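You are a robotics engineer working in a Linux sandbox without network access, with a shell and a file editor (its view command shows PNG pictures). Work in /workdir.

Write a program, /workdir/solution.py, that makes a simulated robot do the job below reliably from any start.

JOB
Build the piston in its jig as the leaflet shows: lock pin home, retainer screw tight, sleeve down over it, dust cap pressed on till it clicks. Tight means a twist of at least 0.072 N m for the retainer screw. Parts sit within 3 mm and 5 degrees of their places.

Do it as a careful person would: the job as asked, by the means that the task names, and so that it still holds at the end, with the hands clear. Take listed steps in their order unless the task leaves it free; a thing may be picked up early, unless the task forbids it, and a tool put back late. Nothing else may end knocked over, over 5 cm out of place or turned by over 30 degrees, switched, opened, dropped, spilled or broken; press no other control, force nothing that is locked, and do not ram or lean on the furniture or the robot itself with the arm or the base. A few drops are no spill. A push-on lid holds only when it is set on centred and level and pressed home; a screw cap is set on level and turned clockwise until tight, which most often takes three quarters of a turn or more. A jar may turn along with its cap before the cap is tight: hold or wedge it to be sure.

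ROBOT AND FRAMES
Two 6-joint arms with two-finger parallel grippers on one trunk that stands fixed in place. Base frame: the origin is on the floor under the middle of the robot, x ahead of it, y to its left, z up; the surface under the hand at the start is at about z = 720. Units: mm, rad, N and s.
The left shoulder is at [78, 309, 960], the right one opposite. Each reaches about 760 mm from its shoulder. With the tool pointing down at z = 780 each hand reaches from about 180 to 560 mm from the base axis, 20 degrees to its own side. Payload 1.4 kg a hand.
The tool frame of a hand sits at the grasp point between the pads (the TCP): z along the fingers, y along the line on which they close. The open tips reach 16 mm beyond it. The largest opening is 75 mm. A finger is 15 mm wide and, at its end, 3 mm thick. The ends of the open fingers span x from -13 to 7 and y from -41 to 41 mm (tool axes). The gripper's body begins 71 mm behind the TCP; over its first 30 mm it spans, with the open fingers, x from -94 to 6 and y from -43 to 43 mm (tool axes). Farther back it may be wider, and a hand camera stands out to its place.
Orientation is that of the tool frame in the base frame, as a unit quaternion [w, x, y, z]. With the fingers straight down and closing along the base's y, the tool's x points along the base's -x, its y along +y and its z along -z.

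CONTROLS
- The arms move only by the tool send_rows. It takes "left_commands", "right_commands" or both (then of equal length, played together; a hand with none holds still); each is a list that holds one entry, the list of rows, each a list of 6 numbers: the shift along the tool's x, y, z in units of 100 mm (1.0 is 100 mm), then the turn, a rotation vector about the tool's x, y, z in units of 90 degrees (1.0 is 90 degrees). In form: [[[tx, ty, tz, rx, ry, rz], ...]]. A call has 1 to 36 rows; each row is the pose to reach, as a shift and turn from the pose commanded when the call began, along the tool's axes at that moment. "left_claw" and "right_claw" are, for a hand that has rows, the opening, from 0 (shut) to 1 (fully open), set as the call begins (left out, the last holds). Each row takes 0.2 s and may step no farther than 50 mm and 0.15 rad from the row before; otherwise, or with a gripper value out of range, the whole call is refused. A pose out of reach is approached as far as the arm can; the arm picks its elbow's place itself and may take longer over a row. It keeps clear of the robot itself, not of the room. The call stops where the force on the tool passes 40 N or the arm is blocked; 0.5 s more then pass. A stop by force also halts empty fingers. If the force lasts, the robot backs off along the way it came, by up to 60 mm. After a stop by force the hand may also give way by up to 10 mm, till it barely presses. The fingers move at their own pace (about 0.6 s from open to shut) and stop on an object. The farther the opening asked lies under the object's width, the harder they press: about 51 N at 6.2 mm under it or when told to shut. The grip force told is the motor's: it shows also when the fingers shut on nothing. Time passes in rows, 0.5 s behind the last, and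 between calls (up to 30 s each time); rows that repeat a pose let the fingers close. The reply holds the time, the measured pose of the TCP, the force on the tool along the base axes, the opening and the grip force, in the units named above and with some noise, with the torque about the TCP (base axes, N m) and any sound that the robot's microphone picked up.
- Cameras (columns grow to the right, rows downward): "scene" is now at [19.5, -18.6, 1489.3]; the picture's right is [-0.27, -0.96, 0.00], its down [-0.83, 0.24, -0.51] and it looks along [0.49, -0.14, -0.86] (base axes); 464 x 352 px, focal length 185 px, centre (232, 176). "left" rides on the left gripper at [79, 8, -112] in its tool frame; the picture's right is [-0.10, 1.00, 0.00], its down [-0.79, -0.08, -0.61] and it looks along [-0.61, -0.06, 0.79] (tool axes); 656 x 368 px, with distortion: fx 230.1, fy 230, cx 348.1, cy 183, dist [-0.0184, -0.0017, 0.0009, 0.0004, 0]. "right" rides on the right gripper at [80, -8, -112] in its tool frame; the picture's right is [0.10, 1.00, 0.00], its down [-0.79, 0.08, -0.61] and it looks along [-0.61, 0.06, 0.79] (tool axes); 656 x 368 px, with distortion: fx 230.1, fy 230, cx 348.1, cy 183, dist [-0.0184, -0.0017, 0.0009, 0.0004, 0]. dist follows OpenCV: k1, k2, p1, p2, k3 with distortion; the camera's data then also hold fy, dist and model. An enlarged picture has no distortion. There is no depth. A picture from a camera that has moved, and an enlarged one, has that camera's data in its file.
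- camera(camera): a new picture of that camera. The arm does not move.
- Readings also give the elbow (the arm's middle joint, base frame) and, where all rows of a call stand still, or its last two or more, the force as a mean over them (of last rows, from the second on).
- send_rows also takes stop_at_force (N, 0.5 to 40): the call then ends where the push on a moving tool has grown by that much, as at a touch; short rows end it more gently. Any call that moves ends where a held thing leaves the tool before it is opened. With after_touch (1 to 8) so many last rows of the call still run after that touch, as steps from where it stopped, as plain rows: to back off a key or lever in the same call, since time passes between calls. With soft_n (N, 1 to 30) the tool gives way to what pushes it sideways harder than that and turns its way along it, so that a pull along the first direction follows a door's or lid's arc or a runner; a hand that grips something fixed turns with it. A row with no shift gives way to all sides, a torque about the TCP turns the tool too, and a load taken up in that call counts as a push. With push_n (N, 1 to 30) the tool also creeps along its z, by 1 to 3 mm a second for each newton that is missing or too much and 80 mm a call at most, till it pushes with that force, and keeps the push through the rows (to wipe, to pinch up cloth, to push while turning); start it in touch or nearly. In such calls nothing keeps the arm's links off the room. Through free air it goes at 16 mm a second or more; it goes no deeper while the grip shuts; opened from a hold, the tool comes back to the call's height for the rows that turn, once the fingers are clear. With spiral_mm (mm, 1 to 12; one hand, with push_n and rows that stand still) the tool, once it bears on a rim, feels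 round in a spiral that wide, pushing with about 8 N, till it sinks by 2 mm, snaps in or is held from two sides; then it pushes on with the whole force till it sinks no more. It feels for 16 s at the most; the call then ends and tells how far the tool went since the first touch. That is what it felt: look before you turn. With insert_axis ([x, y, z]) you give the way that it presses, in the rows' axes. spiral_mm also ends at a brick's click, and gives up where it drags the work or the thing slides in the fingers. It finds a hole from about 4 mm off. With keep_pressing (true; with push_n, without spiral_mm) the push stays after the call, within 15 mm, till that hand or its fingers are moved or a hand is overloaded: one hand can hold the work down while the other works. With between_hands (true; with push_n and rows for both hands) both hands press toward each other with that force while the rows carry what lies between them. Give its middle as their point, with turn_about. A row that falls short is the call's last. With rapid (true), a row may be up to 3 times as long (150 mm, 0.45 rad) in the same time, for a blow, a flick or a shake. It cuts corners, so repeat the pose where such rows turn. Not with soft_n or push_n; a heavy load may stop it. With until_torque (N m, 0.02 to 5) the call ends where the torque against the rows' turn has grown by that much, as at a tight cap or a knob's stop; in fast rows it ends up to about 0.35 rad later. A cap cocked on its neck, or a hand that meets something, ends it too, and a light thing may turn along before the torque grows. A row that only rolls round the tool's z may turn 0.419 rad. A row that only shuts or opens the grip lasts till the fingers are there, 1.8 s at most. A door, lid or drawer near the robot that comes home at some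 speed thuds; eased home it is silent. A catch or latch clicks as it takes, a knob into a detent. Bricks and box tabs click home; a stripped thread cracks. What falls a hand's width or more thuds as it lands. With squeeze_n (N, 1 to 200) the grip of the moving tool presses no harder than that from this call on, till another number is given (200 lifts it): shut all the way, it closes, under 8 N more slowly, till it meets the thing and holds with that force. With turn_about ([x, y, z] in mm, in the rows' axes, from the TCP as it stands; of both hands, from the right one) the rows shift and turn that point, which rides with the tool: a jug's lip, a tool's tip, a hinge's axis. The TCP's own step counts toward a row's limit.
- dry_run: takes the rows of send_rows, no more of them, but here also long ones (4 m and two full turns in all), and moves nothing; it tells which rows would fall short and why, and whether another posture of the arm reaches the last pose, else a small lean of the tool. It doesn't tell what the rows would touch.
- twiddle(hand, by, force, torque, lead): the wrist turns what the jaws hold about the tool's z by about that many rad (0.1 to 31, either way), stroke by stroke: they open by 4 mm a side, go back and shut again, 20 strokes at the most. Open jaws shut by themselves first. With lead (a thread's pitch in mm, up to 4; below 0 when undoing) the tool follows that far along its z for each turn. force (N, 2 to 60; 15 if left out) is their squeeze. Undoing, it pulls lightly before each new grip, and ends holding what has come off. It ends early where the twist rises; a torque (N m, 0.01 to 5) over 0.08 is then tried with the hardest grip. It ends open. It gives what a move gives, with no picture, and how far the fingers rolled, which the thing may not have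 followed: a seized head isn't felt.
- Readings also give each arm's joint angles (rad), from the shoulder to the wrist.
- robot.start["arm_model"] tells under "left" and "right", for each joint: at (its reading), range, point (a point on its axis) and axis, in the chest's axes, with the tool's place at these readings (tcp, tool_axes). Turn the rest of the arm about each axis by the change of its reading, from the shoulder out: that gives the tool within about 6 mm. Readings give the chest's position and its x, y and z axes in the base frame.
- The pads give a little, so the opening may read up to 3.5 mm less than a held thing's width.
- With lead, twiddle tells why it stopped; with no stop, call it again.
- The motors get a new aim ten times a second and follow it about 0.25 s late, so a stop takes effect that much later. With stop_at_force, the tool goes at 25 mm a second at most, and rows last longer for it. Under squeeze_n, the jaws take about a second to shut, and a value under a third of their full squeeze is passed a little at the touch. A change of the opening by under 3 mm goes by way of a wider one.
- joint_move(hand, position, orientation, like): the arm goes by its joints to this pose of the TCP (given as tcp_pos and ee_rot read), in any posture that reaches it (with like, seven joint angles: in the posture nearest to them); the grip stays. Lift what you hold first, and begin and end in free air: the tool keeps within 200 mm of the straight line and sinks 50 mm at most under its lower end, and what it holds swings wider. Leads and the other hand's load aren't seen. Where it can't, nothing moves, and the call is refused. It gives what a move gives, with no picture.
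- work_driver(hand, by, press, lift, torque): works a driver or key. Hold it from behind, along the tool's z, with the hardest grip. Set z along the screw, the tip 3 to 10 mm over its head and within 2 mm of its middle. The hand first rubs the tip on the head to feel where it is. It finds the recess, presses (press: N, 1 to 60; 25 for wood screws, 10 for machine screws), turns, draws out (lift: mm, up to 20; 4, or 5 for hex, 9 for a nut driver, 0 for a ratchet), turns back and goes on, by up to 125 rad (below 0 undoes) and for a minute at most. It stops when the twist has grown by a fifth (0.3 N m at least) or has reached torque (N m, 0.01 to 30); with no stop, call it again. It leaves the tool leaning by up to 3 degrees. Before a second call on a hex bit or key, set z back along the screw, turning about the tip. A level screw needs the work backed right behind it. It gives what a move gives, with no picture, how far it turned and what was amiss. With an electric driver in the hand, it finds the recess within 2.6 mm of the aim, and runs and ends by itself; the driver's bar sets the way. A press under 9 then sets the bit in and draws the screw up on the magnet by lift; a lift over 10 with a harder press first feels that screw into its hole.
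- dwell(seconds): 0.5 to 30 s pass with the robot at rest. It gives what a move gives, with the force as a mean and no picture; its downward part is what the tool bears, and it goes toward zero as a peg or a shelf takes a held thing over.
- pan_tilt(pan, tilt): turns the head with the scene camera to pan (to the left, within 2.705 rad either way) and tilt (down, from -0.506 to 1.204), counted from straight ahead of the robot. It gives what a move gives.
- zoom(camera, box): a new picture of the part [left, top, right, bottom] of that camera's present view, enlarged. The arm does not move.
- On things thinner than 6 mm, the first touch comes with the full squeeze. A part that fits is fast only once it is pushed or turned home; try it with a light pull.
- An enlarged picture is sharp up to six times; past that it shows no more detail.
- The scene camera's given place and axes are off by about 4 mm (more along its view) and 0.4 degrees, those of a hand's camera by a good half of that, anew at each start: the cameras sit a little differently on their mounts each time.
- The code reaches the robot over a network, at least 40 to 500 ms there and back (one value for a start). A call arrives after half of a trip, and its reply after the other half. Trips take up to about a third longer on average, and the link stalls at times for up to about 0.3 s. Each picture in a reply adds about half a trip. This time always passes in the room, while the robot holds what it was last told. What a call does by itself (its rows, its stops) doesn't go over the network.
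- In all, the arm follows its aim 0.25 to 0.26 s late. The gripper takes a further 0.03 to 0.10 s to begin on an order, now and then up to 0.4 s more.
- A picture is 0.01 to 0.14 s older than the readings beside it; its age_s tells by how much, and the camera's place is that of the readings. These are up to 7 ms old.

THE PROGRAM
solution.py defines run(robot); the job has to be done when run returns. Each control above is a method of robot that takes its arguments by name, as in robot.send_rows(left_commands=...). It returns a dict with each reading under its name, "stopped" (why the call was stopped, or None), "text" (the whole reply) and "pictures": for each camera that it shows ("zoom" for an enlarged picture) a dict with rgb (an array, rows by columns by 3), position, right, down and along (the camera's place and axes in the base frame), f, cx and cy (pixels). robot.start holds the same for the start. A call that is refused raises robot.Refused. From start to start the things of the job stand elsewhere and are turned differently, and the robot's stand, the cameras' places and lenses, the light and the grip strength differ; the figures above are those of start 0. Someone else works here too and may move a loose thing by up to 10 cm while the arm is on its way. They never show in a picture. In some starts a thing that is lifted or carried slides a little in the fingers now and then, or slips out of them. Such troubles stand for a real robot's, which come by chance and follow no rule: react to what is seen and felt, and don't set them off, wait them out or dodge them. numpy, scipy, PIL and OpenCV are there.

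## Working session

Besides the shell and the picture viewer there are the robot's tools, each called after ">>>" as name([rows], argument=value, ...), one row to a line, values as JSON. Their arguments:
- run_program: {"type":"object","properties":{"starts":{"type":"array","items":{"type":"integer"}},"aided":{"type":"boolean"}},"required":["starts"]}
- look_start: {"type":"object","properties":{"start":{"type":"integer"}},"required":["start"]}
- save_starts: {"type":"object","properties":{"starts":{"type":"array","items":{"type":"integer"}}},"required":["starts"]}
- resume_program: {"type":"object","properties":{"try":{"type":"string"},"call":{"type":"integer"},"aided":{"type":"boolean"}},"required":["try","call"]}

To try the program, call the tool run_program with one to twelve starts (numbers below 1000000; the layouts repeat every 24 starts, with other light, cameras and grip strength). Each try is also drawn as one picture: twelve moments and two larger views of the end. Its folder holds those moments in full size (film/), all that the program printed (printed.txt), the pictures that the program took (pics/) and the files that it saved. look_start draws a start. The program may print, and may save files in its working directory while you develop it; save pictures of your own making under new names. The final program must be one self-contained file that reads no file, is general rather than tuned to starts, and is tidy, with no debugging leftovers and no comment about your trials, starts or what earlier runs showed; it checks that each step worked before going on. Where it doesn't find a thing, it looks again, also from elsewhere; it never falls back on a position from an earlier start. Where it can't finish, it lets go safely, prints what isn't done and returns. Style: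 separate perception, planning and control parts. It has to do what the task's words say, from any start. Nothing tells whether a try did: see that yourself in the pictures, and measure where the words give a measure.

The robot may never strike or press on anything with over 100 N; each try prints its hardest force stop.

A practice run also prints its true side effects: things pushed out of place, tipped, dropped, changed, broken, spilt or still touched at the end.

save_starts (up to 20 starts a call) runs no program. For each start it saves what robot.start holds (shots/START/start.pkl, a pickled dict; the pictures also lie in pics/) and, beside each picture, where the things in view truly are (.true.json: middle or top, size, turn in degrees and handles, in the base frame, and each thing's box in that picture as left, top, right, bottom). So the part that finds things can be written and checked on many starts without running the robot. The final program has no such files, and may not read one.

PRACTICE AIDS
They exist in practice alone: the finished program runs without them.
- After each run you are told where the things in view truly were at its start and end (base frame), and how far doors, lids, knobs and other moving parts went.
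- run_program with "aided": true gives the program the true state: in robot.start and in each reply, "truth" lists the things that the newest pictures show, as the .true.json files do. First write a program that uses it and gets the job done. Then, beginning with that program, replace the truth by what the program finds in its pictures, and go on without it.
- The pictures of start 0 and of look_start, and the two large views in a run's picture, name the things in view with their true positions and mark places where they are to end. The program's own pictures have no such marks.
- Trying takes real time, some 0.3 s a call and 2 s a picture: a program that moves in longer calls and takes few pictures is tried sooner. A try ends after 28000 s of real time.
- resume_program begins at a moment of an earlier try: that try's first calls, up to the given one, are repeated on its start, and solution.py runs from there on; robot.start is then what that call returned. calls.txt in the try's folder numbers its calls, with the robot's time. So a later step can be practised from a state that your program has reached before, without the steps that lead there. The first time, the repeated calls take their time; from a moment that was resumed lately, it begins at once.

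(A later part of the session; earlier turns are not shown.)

```bash
cd /workdir; cat src/20_shapes.py src/21_things.py src/23_parts.py
```

```text
# ======================================================================================================
# Models
# ======================================================================================================

HERE = np.eye(4)
ALONG_X = spin(Y, np.pi / 2)


def ring(radius, z, count, arc=(0, 2 * np.pi)):
    a = arc[0] + (arc[1] - arc[0]) * (np.arange(count) + 0.5) / count
    return np.c_[radius * np.cos(a), radius * np.sin(a), np.full(count, z)]


def spaced(a, b, gap):
    count = max(2, round(norm(np.subtract(b, a)) / gap))
    return np.linspace(a, b, 2 * count + 1)[1::2]


class Hull:
    """A convex body that blocks the view."""

    def __init__(self, corners, shrink=0.35):
        self.corners = np.asarray(corners, float)
        planes = np.unique(ConvexHull(self.corners).equations.round(5), axis=0)
        self.normals, self.offsets = planes[:, :3], planes[:, 3] + shrink

    def hides(self, eye, points):
        a, b = self.normals @ eye + self.offsets, points @ self.normals.T + self.offsets
        t = a / np.where(abs(a - b) < 1e-9, 1e-9, a - b)
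        enters, leaves = np.where((a > 0) & (b <= 0), t, 0).max(1), np.where((a <= 0) & (b > 0), t, 1).min(1)
        return (enters < leaves) & ~((a > 0) & (b > 0)).any(1)


class Tube:
    """A thin wall round the z axis that blocks the view."""

    def __init__(self, radius, bottom, top):
        self.radius, self.bottom, self.top = radius, bottom, top

    def hides(self, eye, points):
        ways = eye - points
        a, b = (ways[:, :2] ** 2).sum(1) + 1e-9, (ways[:, :2] * points[:, :2]).sum(1)
        square = b ** 2 - a * ((points[:, :2] ** 2).sum(1) - self.radius ** 2)
        t = (np.outer([-1, 1], np.sqrt(abs(square))) - b) / a
        heights = points[:, 2] + t * ways[:, 2]
        return (square > 0) & ((t > 0) & (heights > self.bottom) & (heights < self.top)).any(0)


class Prism:
    """A box whose upright edges are rounded, up to a cylinder; it is what the hands keep clear of."""

    def __init__(self, pose, half, corner=0.0):
        self.pose, self.half, self.corner = pose, np.asarray(half, float), corner

    def moved(self, T):
        return Prism(T @ self.pose, self.half, self.corner)

    def distance(self, points):
        out = abs((points - self.pose[:3, 3]) @ self.pose[:3, :3]) - self.half + [self.corner, self.corner, 0]
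        side = norm(np.maximum(out[..., :2], 0), axis=-1) + np.minimum(out[..., :2].max(-1), 0) - self.corner
        return np.hypot(np.maximum(side, 0), np.maximum(out[..., 2], 0)) + np.minimum(np.maximum(side, out[..., 2]), 0)


class Shape:
    """The edges, coloured surfaces and solid bodies of a thing, in its own frame."""

    def __init__(self, gap=2.0):
        self.gap = gap
        self.edge_rows = np.zeros((0, 7))
        self.spots, self.spot_colours = np.zeros((0, 3)), []
        self.skin = np.zeros((0, 3))
        self.walls, self.hulls, self.tubes, self.prisms = [], [], [], []
        self.thread = None

    def edge(self, points, ways, weight):
        if weight:
            self.edge_rows = np.vstack([self.edge_rows, np.c_[points, ways, np.full(len(points), weight)]])

    def line(self, a, b, weight=1.0):
        points = spaced(a, b, self.gap)
        self.edge(points, np.tile(unit(np.subtract(b, a)), (len(points), 1)), weight)

    def circle(self, radius, z, weight=1.0, T=HERE, arc=(0, 2 * np.pi)):
        points = ring(radius, z, max(10, round(radius * (arc[1] - arc[0]) / self.gap)), arc)
        self.edge(place(T, points), unit(np.cross(Z, points)) @ T[:3, :3].T, weight)

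    def paint(self, colour, points):
        if colour:
            self.spots = np.vstack([self.spots, points])
            self.spot_colours += [colour] * len(points)

    def drum(self, radius, bottom, top, colour=None, rims=(1, 1), T=HERE, bore=0.0, opaque=True):
        self.circle(radius, bottom, rims[0], T)
        self.circle(radius, top, rims[1], T)
        self.walls.append((radius, spaced(bottom, top, self.gap), T))
        rims = np.vstack([ring(radius, bottom, 24), ring(radius, top, 24)])
        if opaque:
            self.hulls.append(Hull(place(T, rims)))
        self.prisms.append(Prism(T @ shift((bottom + top) / 2 * Z), [radius, radius, (top - bottom) / 2], radius))
        count = max(6, round(radius / self.gap))
        side = np.vstack([ring(radius, z, count) for z in spaced(bottom, top, 5 * self.gap)])
        ends = [ring(r, z, count) for r in spaced(bore, radius, 5 * self.gap) for z in (bottom, top)]
        self.paint(colour, place(T, np.vstack([side] + ends * opaque)))
        self.skin = np.vstack([self.skin, place(T, np.vstack([rims[::2], side[::2]]))])

    def block(self, low, high, colour=None, corner=0.0, weights=(1, 1, 1)):
        """weights: of the lower, the upright and the upper edges."""
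        low, high = np.array(low, float), np.array(high, float)
        corners = np.array(list(itertools.product(*zip(low, high))))
        for a, b in itertools.combinations(corners, 2):
            if np.count_nonzero(a - b) == 1:
                trim = unit(b - a) * max(corner, 1) * (a[2] == b[2])
                self.line(a + trim, b - trim, weights[1 if a[2] != b[2] else 0 if a[2] == low[2] else 2])
        self.hulls.append(Hull(corners))
        self.prisms.append(Prism(shift((low + high) / 2), (high - low) / 2, corner))
        steps = np.array(list(itertools.product([0, 0.2, 0.5, 0.8, 1], repeat=3)))
        self.paint(colour, low + steps[(steps % 1 == 0).sum(1) == 1] * (high - low))
        self.skin = np.vstack([self.skin, low + steps[(steps % 1 == 0).sum(1) > 1] * (high - low)])

    def edges(self, eye):
        """Rows of point, direction and weight, with the outlines of the round bodies as seen from eye."""
        rows = [self.edge_rows]
        for radius, heights, T in self.walls:
            local = (eye - T[:3, 3]) @ T[:3, :3]
            away = max(np.hypot(local[0], local[1]), 1e-6)
            for a in bearing(local) + np.array([-1, 1]) * np.arccos(min(1, radius / away)):
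                points = place(T, [radius * np.cos(a), radius * np.sin(a), 0]) + heights[:, None] * T[:3, 2]
                rows.append(np.c_[points, np.tile(np.r_[T[:3, 2], away > 1.05 * radius], (len(points), 1))])
        return np.vstack(rows)

    def hides(self, eye, points):
        hidden = np.zeros(len(points), bool)
        for body in self.hulls + self.tubes:
            hidden |= body.hides(eye, points)
        return hidden
TABLE = 720.0
PEDESTALS = {"seal": -25.0, "retainer": 55.0}


def jig_shape():
    """From the foot of the post; the pin's hole faces -x and the slot runs along y."""
    s = Shape(3.0)
    s.block([-62.5, -65.5, 0], [50.6, 65.5, 10.1], "orange", 6, (0.3, 0, 1))
    s.block([-30.84, -34.96, 10.1], [30.84, 34.96, 57.7], "blue")
    for x in (-59.8, -48):
        s.line([x, -33, 10.1], [x, 33, 10.1])
    for y in (-33, 33):
        s.line([-59.8, y, 10.1], [-48, y, 10.1])
    for radius in (9.17, 5.36):
        s.circle(radius, -30.84, 1.5, shift(33.5 * Z) @ ALONG_X)
    s.drum(23.75, 57.7, 80, rims=(0, 0))
    for middle, z in itertools.product((0, np.pi), (57.7, 80)):
        s.circle(23.75, z, arc=(middle - 1.15, middle + 1.15))
    for x in (-7.74, 7.74):
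        s.line([x, -19, 80], [x, 19, 80])
    return s


def rod_shape(disc=23.55, thick=7.0, boss=8.4, top=11.9, drop=46.4, eye=19.6, half=6.1, race=13.2, hub=8.2,
              bore=6.0, wide=9.9, narrow=5.7, bend=8.0, web=4.1, tap=2.9):
    """From the underside of the disc, z toward the boss, x along the eye's bore."""
    s = Shape()
    s.drum(disc, 0, thick, "metal", bore=8)
    s.drum(boss, thick, top, rims=(0.5, 1))
    s.circle(tap, top)
    E = shift(-drop * Z) @ ALONG_X
    s.drum(eye, -half, half, "metal", T=E, bore=6)
    for x in (-half, half):
        for radius, weight in ((race, 1), (hub, 1), (bore, 0.5)):
            s.circle(radius, x, weight, E)
    side = [(wide, 0), (wide, -bend), (narrow, 18.5 - drop)]
    for x, y in itertools.product((-web, web), (-1, 1)):
        for (y0, z0), (y1, z1) in zip(side, side[1:]):
            s.line([x, y * y0, z0], [x, y * y1, z1])
    s.hulls.append(Hull([[x, y * w, z] for x in (-web, web) for y in (-1, 1) for w, z in side]))
    s.prisms.append(Prism(shift(-14 * Z), [web, wide, 14]))
    return s


def pin_shape(shaft=5.15, length=57.0, point=4.15, knob=11.25, back=23.3, chamfer=1.5, face=10.0):
    """From the knob's shoulder, z toward the point."""
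    s = Shape(1.6)
    s.drum(shaft, 0, length - 1.2, "metal", rims=(0.5, 0))
    s.circle(point, length)
    s.drum(knob, chamfer - back, -chamfer, "red", rims=(0.6, 0.6))
    s.circle(face, -back)
    s.circle(face, 0)
    return s


def seal_shape(outer=24.3, inner=22.65, height=6.9, hole=10.4, floor=2.25, foot=24.1, bevel=0.75):
    s = Shape()
    s.drum(outer, bevel, height, "brown", rims=(0, 1), opaque=False)
    for radius, z in ((foot, bevel), (hole, bevel), (hole, floor), (inner, height - 0.1)):
        s.circle(radius, z)
    s.hulls.append(Hull(np.vstack([ring(foot, bevel, 24), ring(foot, floor, 24)])))
    s.tubes.append(Tube((outer + inner) / 2, bevel + 0.4, height - 0.5))
    s.paint("brown", np.vstack([ring(r, z, 16) for r in (13, 19) for z in (bevel, floor)]))
    s.skin = np.vstack([s.skin, ring(foot - bevel, 0, 12)])
    return s


def retainer_shape(radius=22.1, low=0.65, high=7.25, top=7.8, groove=12.95, hole=3.75, recess=11.4):
    s = Shape()
    s.drum(radius, low, high, "grey", bore=5)
    s.circle(groove, top, 0.7)
    s.circle(hole, top, 2)
    s.circle(recess, -0.3, 1.5)
    return s


def screw_shape(shank=2.42, length=11.4, head=4.4, rim=3.0, crown=3.64, top=3.95, recess=2.8, pitch=0.8):
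    """From the underside of the head, z toward the recess."""
    s = Shape(0.7)
    s.drum(shank, -length, 0, "metal", rims=(1, 0))
    s.drum(head, 0, rim, "metal")
    s.circle(crown, top, 0.5)
    s.circle(recess, top, 0.5)
    s.thread = shank - 0.1, np.arange(1 - length, -pitch, pitch / 6)
    return s


def sleeve_shape(body=27.8, flange=29.6, height=52.2, under=48.7, mouth=27.1, bore=25.0):
    s = Shape(2.5)
    s.drum(body, 0, under, "dark", rims=(1, 0), bore=25)
    s.drum(flange, under, height, rims=(0.5, 1))
    s.circle(mouth, height)
    s.circle(bore, 0)
    return s


def cap_shape(brim=29.9, under=4.8, upper=6.4, knob=10.9, shoulder=17.2, crown=9.35, top=19.0, plug=24.5, face=23.45):
    s = Shape()
    s.drum(plug, 0.9, under, rims=(0.6, 0))
    s.circle(face, -0.4, 0.6)
    s.paint("red", ring(15, 0, 12))
    s.skin = np.vstack([s.skin, ring(face, 0, 12)])
    s.drum(brim, under, upper, "red", bore=10)
    s.drum(knob, upper, shoulder, "red", rims=(0.5, 0.7))
    s.circle(crown, top, 0.5)
    return s


def board_shape(long=95.0, wide=45.0, thick=12.0):
    s = Shape(5.0)
    s.block([-long, -wide, 0], [long, wide, thick], "white", 6, (0.3, 0, 1))
    s.prisms += [Prism(shift([x, 0, 16]), [17, 17, 5], 17) for x in PEDESTALS.values()]
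    return s


def stand_shape(deep=35.0, wide=52.5, height=70.0):
    """The block that holds the driver."""
    s = Shape(4.0)
    s.block([-deep, -wide, 0], [deep, wide, height], "dark", weights=(1, 0.6, 1))
    return s


def fork_shape(half=36.0, thick=5.5, post=17.2, height=75.0):
    s = Shape(4.0)
    s.block([-half, -half, 0], [half, half, thick], "dark", 2, (1, 0, 0.6))
    s.drum(post, thick, height, "dark", rims=(0.3, 0.6))
    return s


def rest_shape(long=41.0, wide=22.0, thick=3.0):
    s = Shape(4.0)
    s.block([-long, -wide, 0], [long, wide, thick], "dark", 2, (1, 0, 0.6))
    s.prisms.append(Prism(shift(8 * Z), [long - 5, 14, 8]))
    return s


def driver_shape(deep=21.0, wide=21.0, low=99.5, top=208.0, fillet=7.3, panel=12.6, panel_low=114.3, panel_top=177.6,
                 nose=14.1, chin=82.1, neck=74.0, collar=6.8, bit=3.2, taper=6.0, berth=8.0):
    """From the point of the bit, z up the body; the way bar runs along x. The hands give it a berth."""
    s = Shape(2.5)
    inner = np.array(list(itertools.product((fillet - deep, deep - fillet), (fillet - wide, wide - fillet),
                                            (low + fillet, top - fillet))))
    ball = unit(list(itertools.product((0, 0.45, 1), repeat=3))[1:]) * fillet
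    s.hulls.append(Hull(np.vstack([c + ball * np.sign(c - inner.mean(0)) for c in inner]), 0.1))
    for a, b in itertools.combinations(inner, 2):
        if np.count_nonzero(a - b) == 1:
            s.walls.append((fillet, spaced(0, norm(b - a), s.gap), frame(turn_between(Z, unit(b - a)), a)))
    s.prisms += [Prism(shift((low + top) / 2 * Z), np.add([deep, wide, (top - low) / 2], berth), fillet + berth),
                 Prism(shift(90 * Z), np.add([27, 4, 5], berth), berth)]
    s.paint("yellow", [[x * deep, y, z] for x in (-1, 1) for y in (-12, 0, 12) for z in spaced(low, top, 15)])
    s.paint("yellow", [[x, y * wide, z] for x in (-15, 15) for y in (-1, 1) for z in spaced(low, top, 15)])
    s.skin = np.array([[x * deep, y * wide, z] for x in (-1, 1) for y in (-1, 1) for z in np.linspace(low, top, 6)])
    for y in (-wide, wide):
        corners = [[-panel, y, panel_low], [panel, y, panel_low], [panel, y, panel_top], [-panel, y, panel_top]]
        for a, b in zip(corners, np.roll(corners, 1, 0)):
            s.line(a, b, 1.5)
    s.drum(nose, chin, low, rims=(0.3, 0))
    s.hulls.append(Hull(np.vstack([ring(nose, chin, 16), ring(collar, neck, 16)])))
    s.circle(collar, neck, 0.5)
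    s.drum(bit, taper, neck, rims=(0, 0))
    s.skin = np.vstack([s.skin, [0, 0, 0]])
    return s


@functools.lru_cache(None)
def hand_shape(opening):
    """The fingers and the gripper's body in the tool's frame; the fingers' straight side faces the hand's camera."""
    s = Shape(1.5)
    front, back, tip, knee = 6.6, -5.8, 16.0, -10.7
    for side in (-1, 1):
        def at(x, out, z):
            return [x, side * (opening / 2 + out), z]

        s.line(at(front, 0.3, tip), at(front, 2.3, tip), 3)
        s.line(at(front - 1.5, 0, tip), at(back + 1, 0, tip), 2)
        s.line(at(back - 2, 0, tip - 2), at(-45, 1, -33))
        s.line(at(front, 2.8, tip - 1), at(front, 7.5, knee))
        s.line(at(front, 7.5, knee), at(front, 19.9, -40))
        end = ((front, tip, 2.6), (back, tip, 2.6), (-28, knee, 3), (front, knee, 7.5))
        root = ((front, knee, 7.5), (-28, knee, 3), (-80, -62, 12), (front, -40, 19.9), (front, -71, 27))
        s.hulls.append(Hull([at(x, out, z) for x, z, wide in end for out in (0, wide)]))
        s.hulls.append(Hull([at(x, out, z) for x, z, wide in root for out in (1, wide)]))
    s.hulls.append(Hull(list(itertools.product((-94, 6), (-43, 43), (-71, -101)))))
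    s.skin = s.edge_rows[:, :3]
    return s
PLATES = 11.5


class Kind:
    """What is known beforehand of a thing: its shape, its telling colour and the ways it can lie.

    It is laid out in one of its rests, and a fall may leave it in one of its upsets. A flat thing that has come to lie
    upside down tips upright when it is let go in the pose toppling.
    """

    def __init__(self, shape, colour, rests=(HERE,), upsets=(), turns=1, least=0.3, flat=False):
        self.shape, self.colour, self.rests, self.upsets, self.turns, self.least = shape, colour, rests, upsets, turns, least
        self.middle = (shape.skin.min(0) + shape.skin.max(0)) / 2
        self.radius = norm(shape.skin - self.middle, axis=1).max()
        on_table = [rest for rest in [*rests, *upsets] if self.lowest(rest) < 2]
        self.stable = on_table[:2 + len(upsets)]
        self.fallen = [*rests, *upsets, *(shift(PLATES * Z) @ rest for rest in on_table)]
        self.toppling = [shift(51.5 * Z) @ spin(Y, 74 * DEG) @ shift(-self.middle)] * flat

    def lowest(self, T):
        return place(T, self.shape.skin)[..., 2].min(-1)

    def lying(self, rest, spot, headings):
        """Poses of the thing in that rest, with its middle over the spot."""
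        middle = place(rest, self.middle) * [1, 1, 0]
        return shift([spot[0], spot[1], TABLE]) @ spin(Z, np.asarray(headings, float)) @ shift(-middle) @ rest

    def headings(self, rest):
        """The headings that have to be tried to find it in that rest; turns is its symmetry, 0 for a round thing."""
        if abs(rest[2, 2]) < 0.99:
            return np.arange(48) * np.pi / 24
        return np.arange(-180, 180, 8 * self.turns) * DEG / self.turns if self.turns else np.zeros(1)


def on_side(height, rise, roll=0.0):
    return shift(height * Z) @ spin(Y, (90 - rise) * DEG) @ spin(Z, roll * DEG)


def upside_down(height):
    return shift(height * Z) @ DOWN


KINDS = {
    "jig": Kind(jig_shape(), "orange", least=0.4),
    "stand": Kind(stand_shape(), "dark", turns=2),
    "driver": Kind(driver_shape(), "yellow", [shift(18 * Z)], turns=2, least=0.2),
    "board": Kind(board_shape(), "white", turns=2),
    "fork": Kind(fork_shape(), "dark", turns=4),
    "rest": Kind(rest_shape(), "dark", turns=2),
    "cap": Kind(cap_shape(), "red", upsets=[upside_down(19)], turns=0, flat=True),
    "sleeve": Kind(sleeve_shape(), "dark", upsets=[on_side(27.8, 2.1), upside_down(52.2)], turns=0, least=0.22),
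    "seal": Kind(seal_shape(), "brown", [shift(22 * Z), HERE], [upside_down(6.9)], turns=0, flat=True),
    "retainer": Kind(retainer_shape(), "grey", [shift(21 * Z), HERE], [upside_down(7.8)], turns=0, flat=True),
    "pin": Kind(pin_shape(), "red", [on_side(11.2, -6)], turns=0, least=0.2),
    "rod": Kind(rod_shape(), "metal", [on_side(23.5, 4.5, 90), on_side(22.8, 15), on_side(23.2, 9, 45),
                                       on_side(23.2, 9, -45)], turns=2, least=0.2),
    "screw": Kind(screw_shape(), "metal", [shift(11.7 * Z)], [on_side(4.35, 10)], turns=0, least=0.15),
}


CORNERS = np.array([[-5.8, 0, 16], [6.6, 0, 16]])


def by_corner(low, tilts=range(-20, 51, 5), depth=6.2):
    """Grasps from above on an upright round thing, with the fingers' lowest corner at the height low."""
    tilts = np.array(tilts) * DEG
    aside = np.maximum(0.5, depth * (1 - abs(tilts) / (45 * DEG))) * np.where(tilts < 0, 1, -1)
    corner = CORNERS[(tilts >= 0).astype(int)]
    return shift(np.outer(aside, X) + low * Z) @ leaning(0, tilts) @ shift(-corner)


def when_upset(name, height, low, headings=(0,), depth=6.2):
    """Grasps from above on a round thing that lies upset, over a height of its own axis and turned from that axis."""
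    upset = KINDS[name].upsets[0]
    grasps = np.vstack([spin(Z, heading * DEG) @ by_corner(low, range(-35, 51, 5), depth) for heading in headings])
    return inv(upset) @ shift(place(upset, height * Z) * [1, 1, 0]) @ grasps


def by_pad(height, pad, tilts):
    """Grasps that put a point of the pads on the thing's axis at that height."""
    return shift(height * Z) @ leaning(0, np.array(tilts) * DEG) @ shift(-np.array(pad, float))


def by_ends(height, away):
    """Grasps with the jaws along the thing's axis and the fingertips so far away from it."""
    return shift(height * Z) @ spin(X, np.array([-90, 90]) * DEG) @ shift([-0.4, 0, -16 - away])


def by_tips(height, facing):
    """Poses of shut fingers whose foremost corner bears on the middle of a thing's end."""
    tilt, roll = grid(np.arange(0, 61, 10) * DEG, np.arange(0, 360, 30) * DEG)
    turned = spin(Y, tilt) @ spin(Z, roll)
    corners = np.array(list(itertools.product((-5.3, 6.1), (-2, 2), [16])))
    weights = np.exp(2 * place(turned, corners)[..., 2])
    return shift(height * Z) @ facing @ turned @ shift(-weights @ corners / weights.sum(1, keepdims=True))


class Hold:
    """One way to hold a part: the tool's poses in the part's frame, turned about its axis; alike ones share a key.

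    Across a slim place the jaws may come askew, since they turn the part straight as they shut. Where the fingers
    stand out beyond the part, they have to let go of it early. They may end leeway off their pose, and by so much
    more as grounded says where they reach down to what the part lies on.
    """

    def __init__(self, width, grasps, turns=range(0, 360, 10), round_part=True, seats=True, leeway=3.0, early=0.0,
                 grounded=0.0):
        self.width, self.seats, self.leeway, self.early, self.grounded = width, seats, leeway, early, grounded
        self.slim = width < 15 and not seats
        index, turns = grid(np.arange(len(grasps)), np.array(turns))
        self.grasps = spin(Z, turns * DEG) @ grasps[index]
        self.alike = index * 360 + (0 if round_part else turns % 180)

    def least_alike(self, cost):
        """For each grasp, the least cost among the grasps that differ from it only by the part's symmetry."""
        least = np.empty_like(cost)
        for key in np.unique(self.alike):
            least[..., self.alike == key] = cost[..., self.alike == key].min(-1, keepdims=True)
        return least


class Part:
    """How a thing is held, and how it goes into its seat on the thing named on.

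    tip is the point that goes in first, entry how far before the seat that happens, short how far before the seat
    the fingers let go, tolerance how exactly the tip has to be aimed (mm, degrees), and force how hard it may be pushed.
    ledge is the height over the seat of what lies under the fingertips, back the place of the end that is pushed,
    and home how near to its seat the part has to come.
    """

    def __init__(self, name, holds, on, seat, tip, entry, short=0.0, tolerance=(0.55, 1.4), force=4.0, squeeze=200,
                 ledge=-99.0, back=None, home=1.2):
        self.name, self.holds, self.on, self.seat = name, holds, on, seat
        self.tip, self.entry, self.short, self.tolerance = tip * Z, entry, short, np.multiply(tolerance, [1, DEG])
        self.force, self.squeeze, self.ledge, self.home = force, squeeze, ledge, home
        self.slack = 2.2 + entry / 40
        self.inward = Z if tip > 0 else -Z
        self.shown = (back or 0.0) * Z
        self.push = back and Hold(0.0, by_tips(back, HERE if tip > 0 else DOWN), range(0, 360, 20))

    def before(self, seat, distance):
        return seat @ shift(-distance * self.inward)

    def let_go_at(self, grip):
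        """How far before the seat the fingers have to let go, with the part held like that."""
        return max(self.short, self.ledge + 0.5 - place(inv(grip), CORNERS)[:, 2].min())


ALL_ROUND = range(-180, 180, 10)
SIDEWAYS = [*range(-140, -44, 10), *range(49, 141, 7)]
ROD_HOLDS = [Hold(47.1, by_pad(3.5, (1, 0, 9), [*range(-130, -39, 10), *range(0, 137, 8)]), round_part=False),
             Hold(12.2, by_pad(-46.4, (0, 0, 4), ALL_ROUND), (90, 270), False, False),
             Hold(39.2, by_pad(-46.4, (0.5, 0, 11), ALL_ROUND), (0, 180), False, False),
             Hold(7.1, by_ends(3.55, 12), round_part=False, seats=False)]
PIN_HOLDS = [Hold(22.5, by_pad(-13.5, (0.5, 0, 10.5), SIDEWAYS)), Hold(23.3, by_ends(-11.65, 5.8), seats=False),
             Hold(10.3, by_pad(16, (0.5, 0, 11.5), SIDEWAYS), seats=False)]
SEAL_HOLDS = [Hold(48.6, by_corner(1.0), leeway=1.7), Hold(48.6, when_upset("seal", 0, 1.5), seats=False, leeway=1.7)]
RETAINER_HOLDS = [Hold(44.2, by_corner(3.9), leeway=1.3), Hold(44.2, when_upset("retainer", 0, 1.5), seats=False, leeway=1.7)]
SCREW_HOLDS = [Hold(8.8, by_corner(-4.5), leeway=1.8, early=1.5),
               Hold(8.8, when_upset("screw", 1.8, 1.0, (0, 180), 8.3), leeway=1.4, early=3.0, grounded=3.0),
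               Hold(4.9, when_upset("screw", -6.8, 0.7, (0, 180)), seats=False, leeway=1.4, grounded=3.0),
               Hold(15.3, when_upset("screw", -3.7, 0.7, (90, 270)), seats=False, leeway=1.4, grounded=3.0)]
SLEEVE_HOLDS = [Hold(59.2, by_corner(38.0)), Hold(56.6, when_upset("sleeve", 27, 18.0, (0, 180)), seats=False)]
CAP_HOLDS = [Hold(21.8, by_corner(9.0), leeway=2.0), Hold(59.8, when_upset("cap", 0, 7.0), seats=False)]
TURNING = by_corner(0.0, range(5, 56, 5), 5.0)
PARTS = {part.name: part for part in (
    Part("rod", ROD_HOLDS, "jig", shift(80 * Z), -66.0, 66.0, short=8.0, tolerance=(0.8, 0.9), force=8, ledge=2.0),
    Part("pin", PIN_HOLDS, "jig", shift([-30.84, 0, 33.5]) @ ALONG_X, 57.0, 57.0, short=22.0, tolerance=(0.65, 1.4),
         force=6, back=-23.3),
    Part("seal", SEAL_HOLDS, "rod", shift(7.0 * Z), 0.0, 4.9, squeeze=25),
    Part("retainer", RETAINER_HOLDS, "seal", shift(2.35 * Z), 0.0, 4.55, squeeze=25, ledge=4.55),
    Part("screw", SCREW_HOLDS, "retainer", shift(7.8 * Z), -11.4, 11.4, short=6.0, tolerance=(0.7, 2.0), squeeze=25,
         ledge=0.0),
    Part("sleeve", SLEEVE_HOLDS, "seal", shift(-29.3 * Z), 0.0, 36.4, tolerance=(0.55, 1.0), force=20),
    Part("cap", CAP_HOLDS, "sleeve", shift(47.4 * Z), 0.0, 4.8, short=1.0,
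         tolerance=(0.65, 1.5), back=19.0, home=2.5),
)}


class Bench:
    """Where the things are believed to be."""

    def __init__(self):
        self.poses = {}
        self.mounted = ["jig"]
        self.shapes = {name: kind.shape for name, kind in KINDS.items()}

    def add(self, name, shape, T):
        self.shapes[name], self.poses[name] = shape, T

    def middle(self, name):
        return place(self.poses[name], KINDS[name].middle)

    def seat(self, part):
        return (self.poses[part.on] if part.on in self.mounted else self.seat(PARTS[part.on])) @ part.seat

    def misfit(self, part):
        """How far a part lies before its seat, how far beside the seat's axis, and how much it leans."""
        if part.name not in self.poses:
            return np.full(3, np.inf)
        T = inv(self.seat(part)) @ self.poses[part.name]
        return np.array([-T[:3, 3] @ part.inward, norm(T[:2, 3]), angle_between(T[:3, 2], Z)])

    def has_entered(self, part):
        return (self.misfit(part) < [part.entry - 1, 4.5, 8 * DEG]).all()

    def is_home(self, part):
        return (abs(self.misfit(part)) < [part.home, 4.0, 4 * DEG]).all()

    def mount(self, part):
        """Notes that a part sits level in its seat."""
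        seat = self.seat(part)
        T = inv(seat) @ self.poses[part.name]
        self.poses[part.name] = seat @ shift(T[:3, 3] * [1, 1, 0]) @ spin(Z, bearing(T[:3, 0]))
        self.mounted.append(part.name)

    def shift_stack(self, way):
        for name, T in self.poses.items():
            if name in PARTS and norm((T - self.poses["jig"])[:2, 3]) < 12:
                self.poses[name] = shift(way) @ T

    def things(self, but=()):
        return [(self.shapes[name], T) for name, T in self.poses.items() if name not in but]

    def prisms(self, but=()):
        return [prism.moved(T) for shape, T in self.things(but) for prism in shape.prisms]

    def gaps(self, name, T):
        """How far a thing at T is from the table, and how far from the nearest other thing."""
        points = place(T, np.vstack([self.shapes[name].skin, self.shapes[name].spots]))
        return points[:, 2].min() - TABLE, min(prism.distance(points).min() for prism in self.prisms([name]))

    def pedestals(self, name):
        """Where a part's pedestal may be, with the board either way round."""
        if name not in PEDESTALS or "board" not in self.poses:
            return []
        return place(self.poses["board"], np.outer([PEDESTALS[name], -PEDESTALS[name]], X) + 22 * Z)

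    def turn_board(self):
        """The board looks alike from both ends; what stands on its pedestals tells them apart."""
        for name, x in PEDESTALS.items():
            if name in self.poses and "board" in self.poses:
                if norm(place(inv(self.poses["board"]), self.poses[name][:3, 3]) - [-x, 0, 22]) < 8:
                    self.poses["board"] = self.poses["board"] @ spin(Z, np.pi)
```

```bash
cd /workdir; cat src/30_vision.py src/31_find.py
```

```text
# ======================================================================================================
# Perception
# ======================================================================================================

# colour: typical RGB, spread of the hue, spread of the brightness (both on a log scale)
COLOURS = {
    "mat": ((51, 83, 63), 0.09, 0.8),
    "orange": ((135, 72, 40), 0.2, 0.6),
    "blue": ((52, 60, 78), 0.12, 0.7),
    "red": ((145, 25, 30), 0.3, 0.7),
    "brown": ((72, 48, 30), 0.15, 0.6),
    "yellow": ((165, 125, 12), 0.3, 0.7),
    "white": ((165, 163, 160), 0.1, 0.3),
    "grey": ((120, 121, 121), 0.1, 0.45),
    "dark": ((42, 48, 43), 0.1, 0.5),
}
WAYS = 12
CHANNEL = {name: WAYS + i for i, name in enumerate([*COLOURS, "metal"])}


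def log_colour(rgb):
    level = np.log(np.asarray(rgb, np.float32) + 25)
    brightness = level.mean(-1, keepdims=True)
    return brightness, level - brightness


def white_balance(rgb):
    """Gains for red, green and blue that give the mat in a picture its typical hue."""
    green = log_colour(rgb)[1][..., 1] > 0.12
    gains = np.divide(COLOURS["mat"][0], np.median(rgb[green], 0)) if green.mean() > 0.02 else np.ones(3)
    return gains / gains.mean()


def likeness(rgb, colour):
    """How much each pixel looks like that colour, from 0 to 1."""
    if colour == "metal":
        return 1 - likeness(rgb, "mat") - np.minimum(likeness(rgb, "red"), 1 - likeness(rgb, "mat"))
    typical, hue_spread, spread = COLOURS[colour]
    (brightness, hue), (level, shade) = log_colour(rgb), log_colour(typical)
    return np.exp(-0.5 * (((hue - shade) ** 2).sum(-1) / hue_spread ** 2 + ((brightness - level)[..., 0] / spread) ** 2))


class View:
    """An undistorted picture and the pose of its camera (x right, y down, z ahead).

    screens are the things that may stand in the way, and dull marks the pixels that are of no interest to a search.
    """

    def __init__(self, rgb, focal, centre, pose):
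        self.rgb, self.focal, self.centre, self.pose = rgb, focal, np.array(centre) - 0.5, pose
        self.size = np.array(rgb.shape[1::-1])
        brightness, hue = log_colour(cv2.GaussianBlur(rgb.astype(np.float32), (0, 0), 0.9))
        self.image = np.ascontiguousarray(brightness + 2 * hue)
        self.screens, self.dull = [], np.zeros(rgb.shape[:2], np.uint8)
        self.maps = {}

    @property
    def eye(self):
        return self.pose[:3, 3]

    def pixels(self, local):
        return self.centre + self.focal * local[..., :2] / np.maximum(local[..., 2:], 1)

    def project(self, points):
        return self.pixels((points - self.eye) @ self.pose[:3, :3])

    def inside(self, uv, border=2):
        return ((uv > border) & (uv < self.size - 1 - border)).all(-1)

    def depth(self, points):
        return (points - self.eye) @ self.pose[:3, 2]

    def ray(self, uv):
        flat = (np.asarray(uv, float) - self.centre) / self.focal
        return unit(flat @ self.pose[:3, :2].T + self.pose[:3, 2])

    def at_height(self, uv, z):
        ray = self.ray(uv)
        return self.eye + ray * (z - self.eye[2]) / np.minimum(ray[..., 2:], -0.02)

    def around(self, point, radius):
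        """The part of the picture that shows a ball; None if it is out of sight."""
        uv, half = self.project(point), radius * self.focal / max(self.depth(point), radius)
        low, high = np.maximum(uv - half, 0).astype(int), np.minimum(uv + half, self.size).astype(int)
        if self.depth(point) < 30 or (high - low).min() < 16:
            return None
        window = np.s_[low[1]:high[1], low[0]:high[0]]
        part = View(self.rgb[window], self.focal, self.centre + 0.5 - low, self.pose)
        part.dull = self.dull[window]
        part.screens = [(shape, T) for shape, T in self.screens if part.silhouette([(shape, T)], 4).any()]
        return part

    def screened(self, points, but=None):
        hidden = np.zeros(len(points), bool)
        for shape, T in self.screens:
            if shape is not but:
                back = inv(T)
                hidden |= shape.hides(place(back, self.eye), place(back, points))
        return hidden

    def silhouette(self, things, scale=1):
        mask = np.zeros(np.round(self.size[::-1] / scale).astype(int), np.uint8)
        for shape, T in things:
            for hull in shape.hulls:
                corners = place(T, hull.corners)
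                if self.depth(corners).min() > 5:
                    outline = np.clip(self.project(corners) / scale, -9999, 9999).round().astype(np.int32)
                    cv2.fillConvexPoly(mask, cv2.convexHull(outline), 1)
        return mask

    def outline(self, shape, T):
        """The edge points of a shape that face the camera: point, pixel, normal, weight, and whether in sight."""
        M = inv(self.pose) @ T
        eye = inv(M)[:3, 3]
        rows = shape.edges(eye)
        local = place(M, rows[:, :3])
        uv = self.pixels(local)
        run = self.pixels(local + 0.1 * rows[:, 3:6] @ M[:3, :3].T) - uv
        keep = (rows[:, 6] > 0) & (local[:, 2] > 20) & (norm(run, axis=1) * local[:, 2] / self.focal > 0.02)
        keep &= ~shape.hides(eye, rows[:, :3])
        points, uv = rows[keep, :3], uv[keep]
        in_sight = self.inside(uv) & ~self.screened(place(T, points), shape)
        return points, uv, unit(run[keep, ::-1]) * [-1, 1], rows[keep, 6], in_sight

    def spots(self, shape, T):
        """The pixels and colours of the coloured surfaces that are in sight."""
        points = place(T, shape.spots)
        uv = self.project(points)
        keep = ~shape.hides(place(inv(T), self.eye), shape.spots) & self.inside(uv) & ~self.screened(points, shape)
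        return uv[keep], np.array(shape.spot_colours, str)[keep]

    def ribs(self, shape, T):
        """How clearly a thread, given by its radius and six heights a turn, shows in its place: 0 to about 0.4."""
        radius, heights = shape.thread
        eye = place(inv(T), self.eye)
        lines = ring(radius, 0, 5, bearing(eye) + np.array([-1, 1]))
        points = (lines[:, None] + np.outer(heights, Z)).reshape(-1, 3)
        uv = self.project(place(T, points))
        in_sight = self.inside(uv) & ~self.screened(place(T, points), shape) & ~shape.hides(eye, points)
        level = cv2.remap(self.image, np.float32(uv).reshape(5, -1, 2), None, cv2.INTER_LINEAR).mean(2)
        taper = np.hanning(21) / 10
        level, in_sight = (sliding_window_view(a.reshape(5, -1), 21, 1) for a in (level, in_sight))
        level = level - level @ taper[:, None]
        share = 2 * abs(level @ (taper * np.exp(1j * np.pi * np.arange(21) / 3))) ** 2 / (level ** 2 @ taper + 5e-5)
        return np.mean((share - 0.1) * in_sight[..., 4:-4].all(2))

    def seek(self, uv, normals, reach):
        """For each pixel: how far along its normal the likeliest edge lies, and how strong it is."""
        steps = np.arange(-np.ceil(reach) - 2, np.ceil(reach) + 2.1, 0.5)
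        profile = 0
        for aside in (-1.5, 0, 1.5):
            at = (uv + aside * normals[:, ::-1] * [1, -1])[:, None] + steps[:, None] * normals[:, None]
            profile += cv2.remap(self.image, at.astype(np.float32), None, cv2.INTER_LINEAR, None, cv2.BORDER_REPLICATE)
        slope = norm(profile[:, 2:] - profile[:, :-2], axis=2) / 3
        before, middle, after, steps = slope[:, :-2], slope[:, 1:-1], slope[:, 2:], steps[2:-2]
        merit = np.sqrt(np.minimum(middle, 0.25)) * np.exp(-(steps / reach) ** 2) * (middle >= after) * (middle > before)
        best = np.arange(len(uv)), merit.argmax(1)
        a, b, c = before[best], middle[best], after[best]
        between_steps = np.clip(0.5 * (a - c) / np.minimum(a - 2 * b + c, -1e-9), -0.5, 0.5)
        return steps[best[1]] + 0.5 * between_steps, b * (merit[best] > 0)

    def evidence(self, scale):
        """Coarse maps, one for edges of each direction and one for each colour."""
        if scale not in self.maps:
            size = tuple(np.round(self.size / scale).astype(int))
            image, rgb, dull = (cv2.resize(a, size, interpolation=cv2.INTER_AREA) for a in (self.image, self.rgb, self.dull))
            gx, gy = cv2.Sobel(image, -1, 1, 0) / 8, cv2.Sobel(image, -1, 0, 1) / 8
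            xx, yy, xy = (gx * gx).sum(2), (gy * gy).sum(2), (gx * gy).sum(2)
            maps = []
            for a in np.arange(WAYS) * np.pi / WAYS:
                across = np.maximum(np.cos(a) ** 2 * xx + np.sin(a) ** 2 * yy + np.sin(2 * a) * xy, 0)
                clean = np.maximum(np.sqrt(across) - np.sqrt(np.maximum(xx + yy - across, 0)), 0)
                maps.append(cv2.dilate(np.float32(clean / (clean + 0.04)), np.ones((2, 2), np.uint8)))
            self.maps[scale] = np.float32((maps + [likeness(rgb, colour) for colour in CHANNEL]) * (1 - 0.8 * dull))
        return self.maps[scale]


def grown(mask, pixels):
    return cv2.dilate(np.uint8(mask), np.ones((2 * pixels + 1,) * 2))


def slide(view, shape, poses, reach, level=False):
    """Slides each pose across the picture by up to reach mm to where it matches best; the best come first.

    With level, a pose keeps its height.
    """
    middle = shape.skin.mean(0)
    density = view.focal / max(np.median(view.depth(place(poses, middle))), 30)
    scale = int(np.clip(round(density * shape.gap * 0.8), 1, 8))
    span = int(np.ceil(min(reach * density / scale, 60)))
    pad = 2 * span + 1
    maps = np.pad(view.evidence(scale), ((0, 0), (pad, pad), (pad, pad)), constant_values=0.15)
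    windows = sliding_window_view(maps, (pad, pad), (1, 2))
    found = []
    for T in poses:
        _, uv, normals, weights, in_sight = view.outline(shape, T)
        spots, colours = view.spots(shape, T)
        if in_sight.sum() < 10:
            continue
        unseen = weights[~in_sight].sum() / weights.sum()
        some = np.flatnonzero(in_sight)[::1 + in_sight.sum() // 160]
        channels = np.r_[np.round(bearing(normals[some]) * WAYS / np.pi) % WAYS, [CHANNEL[c] for c in colours]]
        shares = np.r_[weights[some] / weights[some].sum(), np.full(len(spots), 0.35 / max(len(spots), 1))]
        cells = np.round((np.vstack([uv[some], spots]) + 0.5) / scale).astype(int) + span + 1
        scores = np.tensordot(shares.astype(np.float32), windows[channels.astype(int), cells[:, 1], cells[:, 0]], 1)
        centre = place(T, middle)
        pixel = view.project(centre) + (np.array(np.unravel_index(scores.argmax(), scores.shape)[::-1]) - span) * scale
        goal = view.at_height(pixel, centre[2]) if level else view.eye + view.ray(pixel) * norm(centre - view.eye)
        found.append((scores.max() * (1 - 0.4 * unseen), shift(goal - centre) @ T))
    return [T for _, T in sorted(found, key=lambda item: -item[0])]


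def belief(T, shifts, turns, middle=(0, 0, 0), axes=HERE):
    """What is known of a pose, as the information on its twist, from its spreads along and about the given axes."""
    to_axes = adjoint(frame(axes[:3, :3].T @ T[:3, :3]) @ shift(-np.asarray(middle)))
    return to_axes.T @ np.diag(np.r_[shifts * np.ones(3), turns * np.ones(3)] ** -2.0) @ to_axes


NEAR, WIDE = (8, 6, 4, 3, 2.5, 2), (14, 11, 8, 6, 4, 3, 2.5, 2)


class Fit:
    """A shape drawn onto the edges of one or more views: its pose, how well it matches, and how sure that is."""

    def __init__(self, views, shape, T, prior, reaches=NEAR, anchor=None):
        self.anchor = T if anchor is None else anchor
        self.information = np.zeros((6, 6))
        for reach in reaches:
            matches = [m for m in (self.match(view, shape, T, reach) for view in views) if m]
            for _ in range(2):
                terms = [self.normal_equations(T, reach, *m) for m in matches]
                self.information = sum((t[0] for t in terms), np.zeros((6, 6)))
                pull = sum(t[1] for t in terms) - prior @ untwist(inv(self.anchor) @ T)
                T = T @ twist(np.linalg.solve(self.information + prior, pull))
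        self.pose = T
        verdicts = np.array([self.judge(view, shape, T) for view in views])
        (self.edges, self.colour, self.seen, self.extent), self.worst = verdicts.mean(0), verdicts[:, 0].min()
        self.ribs = np.mean([view.ribs(shape, T) for view in views]) if shape.thread else 0.0
        self.score = self.edges * (0.4 + 0.6 * self.colour) * (0.6 + 0.4 * self.seen) + 0.5 * self.ribs

    @staticmethod
    def match(view, shape, T, reach):
        points, uv, normals, weights, ok = view.outline(shape, T)
        if ok.sum() >= 5:
            offsets, strength = view.seek(uv[ok], normals[ok], reach)
            weights = weights[ok] * strength / (strength + 0.04)
            return view, points[ok], uv[ok] + offsets[:, None] * normals[ok], normals[ok], weights

    @staticmethod
    def normal_equations(T, reach, view, points, pixels, normals, weights):
        M = inv(view.pose) @ T
        local = place(M, points)
        miss = ((pixels - view.pixels(local)) * normals).sum(1)
        lever = np.c_[normals, -(normals * local[:, :2]).sum(1) / local[:, 2]] * view.focal / local[:, 2:] @ M[:3, :3]
        J = np.c_[lever, np.cross(points, lever)]
        weights = 0.25 * weights / (1 + (miss / (0.35 * reach)) ** 2) ** 2
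        return J.T @ (J * weights[:, None]), J.T @ (weights * miss)

    @staticmethod
    def judge(view, shape, T):
        """The shares of edges that are there, of colours that are right, and of the outline that is in sight.

        Last comes the length (mm) of the edges found, less a part of those missed; edges that show as one count once.
        """
        _, uv, normals, weights, ok = view.outline(shape, T)
        if ok.sum() < 10:
            return 0, 0, 0, 0
        uv, normals, density = uv[ok], normals[ok], view.focal / max(view.depth(T[:3, 3]), 30)
        offsets, strength = view.seek(uv, normals, 2.5)
        found = strength / (strength + 0.02) * np.exp(-0.5 * (offsets / np.clip(0.2 * density, 0.7, 1.5)) ** 2)
        apart = uv[:, None] - uv
        crowd = np.exp(-((apart * normals[:, None]).sum(2) / 2.5) ** 2 - np.pi * (apart ** 2).sum(2) / (2 * shape.gap * density) ** 2)
        extent = 2 * shape.gap * np.sum((found - 0.3 * np.minimum(weights[ok], 1)) / crowd.sum(1))
        spots, colours = view.spots(shape, T)
        rgb = view.rgb[tuple(spots.round().astype(int).T[::-1])]
        right = [np.minimum(1, 2 * likeness(rgb[colours == c], c)).sum() for c in set(colours)]
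        return np.average(found, weights=weights[ok]), (sum(right) + 0.5) / (len(spots) + 1), weights[ok].sum() / weights.sum(), extent


def best_fit(fits):
    return max(fits, key=lambda fit: fit.score, default=None)


def merits(fits):
    """For rival fits of one thing: a pose that hides most of its edges must not win by that."""
    scores, extents = np.array([(fit.score, fit.extent) for fit in fits]).T
    return scores + 0.2 * extents / max(extents.max(), 1)
AREA = np.array([[190, -560], [770, 450]])


def differences(a, b):
    """Where two pictures from the same place differ by more than a soft shadow."""
    change = np.subtract(*(np.log(cv2.GaussianBlur(np.float32(view.rgb), (0, 0), 0.8) + 6) for view in (a, b)))
    shadow = np.clip(cv2.GaussianBlur(change.mean(2), (0, 0), 4), -0.6, 0.6)
    return cv2.morphologyEx(np.uint8(norm(change - shadow[..., None], axis=2) > 0.2), cv2.MORPH_OPEN, np.ones((3, 3)))


def coloured_spots(view, kind, colour):
    """Spots on the table where a colour shows on an area that may be the thing, the richest first."""
    mask = likeness(cv2.GaussianBlur(view.rgb, (0, 0), 0.7), colour) > (0.75 if colour == "metal" else 0.5)
    mask = cv2.morphologyEx(mask & (1 - view.dull), cv2.MORPH_OPEN, np.ones((2, 2)))
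    if colour == "metal":
        # All that is not mat counts as metal, so what is too long or too large for the thing has to go.
        run = 2 * int(125 * view.focal / view.depth(view.at_height(view.size / 2, TABLE))) + 1
        for line in (np.ones((1, run)), np.ones((run, 1))):
            mask &= 1 - grown(cv2.morphologyEx(mask, cv2.MORPH_OPEN, line, borderValue=0), 1)
        _, labels, sizes, centres = cv2.connectedComponentsWithStats(mask)
        across = np.maximum(sizes[:, 2], sizes[:, 3]) * view.depth(view.at_height(centres, TABLE)) / view.focal
        mask &= (across < 4 * kind.radius)[labels]
    height = TABLE + place(kind.rests[0], kind.middle)[2]
    points = view.at_height(np.argwhere(mask)[:, ::-1], height)
    points = points[((points[:, :2] > AREA[0]) & (points[:, :2] < AREA[1])).all(1)]
    areas = (view.depth(points) / view.focal) ** 2
    spots = []
    while len(points) and len(spots) < 12:
        cells = np.unique(points[:, :2] // kind.radius, axis=0, return_inverse=True)[1]
        spot = points[cells == np.bincount(cells, areas).argmax()].mean(0)
        for _ in range(3):
            near = norm(points - spot, axis=1) < 1.1 * kind.radius
            spot = points[near].mean(0)
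        if areas[near].sum() > 0.08 * kind.radius ** 2:
            spots.append(spot)
        points, areas = points[~near], areas[~near]
    return spots


def settle_on(view, kind, poses, reach, height=1.5):
    """The best fit of a thing that lies near one of the poses, or None."""
    middle = place(poses[0], kind.middle)
    view = view.around(middle, kind.radius + reach + 10)
    if view is None:
        return None

    def fit_near(T, reaches, x=0, y=0):
        lean = 0.12 if kind.turns and abs(T[2, 2]) < 0.99 else 0.012
        prior = belief(T, np.array([8, 8, height]), np.array([lean, lean, 0.15]), kind.middle)
        return Fit([view], kind.shape, shift([x, y, 0]) @ T, prior, reaches, T)

    close = view.focal > 3 * view.depth(middle)
    best = best_fit(fit_near(T, WIDE if close else NEAR) for T in slide(view, kind.shape, poses, reach, True)[:6])
    if best and close:
        # From close by, a fit may have caught on a neighbouring edge.
        best = best_fit([best, *(fit_near(best.anchor, NEAR, x, y) for x, y in itertools.product((-2, 0, 2), repeat=2))])
    return best


def tumbled(view, kind, middle, reach):
    """Fits of a thing that may lie any way round near a point, as after a fall against another thing."""
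    view = view.around(middle, kind.radius + reach + 10)
    if view is None:
        return []
    n, roll = grid(np.arange(110), np.arange(0, 180, 30 if kind.turns else 180) * DEG)
    poses = spin(Z, 2.4 * n) @ spin(Y, np.arccos(1 - (n + 0.5) / 55)) @ spin(Z, roll) @ shift(-kind.middle)
    poses = shift(view.at_height(view.project(middle), (TABLE + 2 - kind.lowest(poses))[:, None])) @ poses
    fits = []
    for T in slide(view, kind.shape, poses, reach, True)[:16]:
        for turns in (0.2, 0.1):
            fit = Fit([view], kind.shape, T, belief(T, 8, turns, kind.middle), WIDE)
            T = fit.pose
        fits.append(fit)
    return fits


def stands_free(view, shape, T):
    """The share of a thing's surroundings in the picture that is bare mat or a known thing."""
    own = view.silhouette([(shape, T)])
    around = grown(own, 7) > grown(own, 3)
    known = grown(view.silhouette(view.screens), 3)[around]
    return np.mean((likeness(view.rgb[around], "mat") > 0.3) | (known > 0)) if around.any() else 0


def accounts_for(view, kind, T, middle):
    """Of all that is neither mat nor a known thing around a place in the picture, the share that a thing there covers."""
    near = np.zeros(view.rgb.shape[:2], np.uint8)
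    cv2.circle(near, view.project(middle).round().astype(int), int(1.2 * kind.radius * view.focal / view.depth(middle)), 1, -1)
    own = view.silhouette([(kind.shape, T)])
    known = grown(view.silhouette([thing for thing in view.screens if thing[0] is not kind.shape]), 4)
    known[(own > 0) & (likeness(view.rgb, "white") + likeness(view.rgb, "orange") < 0.3)] = 0
    strange = (likeness(view.rgb, "mat") < 0.1) & (near > known)
    return grown(own, 2)[strange].sum() / (strange.sum() + 50)


def find(view, kind, rests, spots, enough=np.inf):
    """The places near the spots where a thing may lie in one of the rests, as fits, the likeliest first."""
    fits, tried = [], []
    for spot in spots:
        if any(norm(spot - other) < 5 for other in tried) or any(fit.score > enough for fit in fits):
            continue
        tried.append(spot)
        for rest in rests:
            fit = settle_on(view, kind, kind.lying(rest, spot, kind.headings(rest)), max(8, 0.8 * kind.radius))
            if fit:
                fit.score *= min(1, 0.1 + 1.2 * stands_free(view, kind.shape, fit.pose))
                fits.append(fit)
    distinct = []
    for fit in sorted(fits, key=lambda f: -f.score):
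        if all(norm(place(fit.pose, kind.middle) - place(f.pose, kind.middle)) > 8 + 0.5 * kind.radius for f in distinct):
            distinct.append(fit)
    return distinct


def find_leaflet(view):
    """The leaflet as a block that leans on its lower edge, and its pose; None if it is not in the picture."""
    brightness, hue = log_colour(view.rgb)
    paper = np.uint8((brightness[..., 0] > np.log(115)) & (norm(hue, axis=2) < 0.2))
    table = np.zeros_like(paper)
    corners = np.array([[x, y, TABLE] for x, y in ((550, -560), (850, -560), (850, 520), (550, 520))])
    cv2.fillConvexPoly(table, view.project(corners).round().astype(np.int32), 1)
    paper = cv2.morphologyEx(paper & table, cv2.MORPH_CLOSE, np.ones((5, 5)))
    for outline in sorted(cv2.findContours(paper, cv2.RETR_EXTERNAL, cv2.CHAIN_APPROX_NONE)[0], key=cv2.contourArea)[:-5:-1]:
        corners = view.at_height(cv2.approxPolyDP(cv2.convexHull(outline), 4, True)[:, 0], TABLE)
        for a, b in sorted(zip(corners, np.roll(corners, 1, 0)), key=lambda side: side[0][0] + side[1][0]):
            if abs(a[1] - b[1]) > max(220, 2 * abs(a[0] - b[0])):
                half = norm(a - b) / 2 + 10
                shape = Shape(30)
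                shape.block([-6, -half, -5], [40, half, 300])
                heading = bearing(np.cross((a - b) * np.sign(a[1] - b[1]), Z))
                return shape, shift((a + b) / 2) @ spin(Z, heading) @ spin(Y, 0.1)
    return None
```

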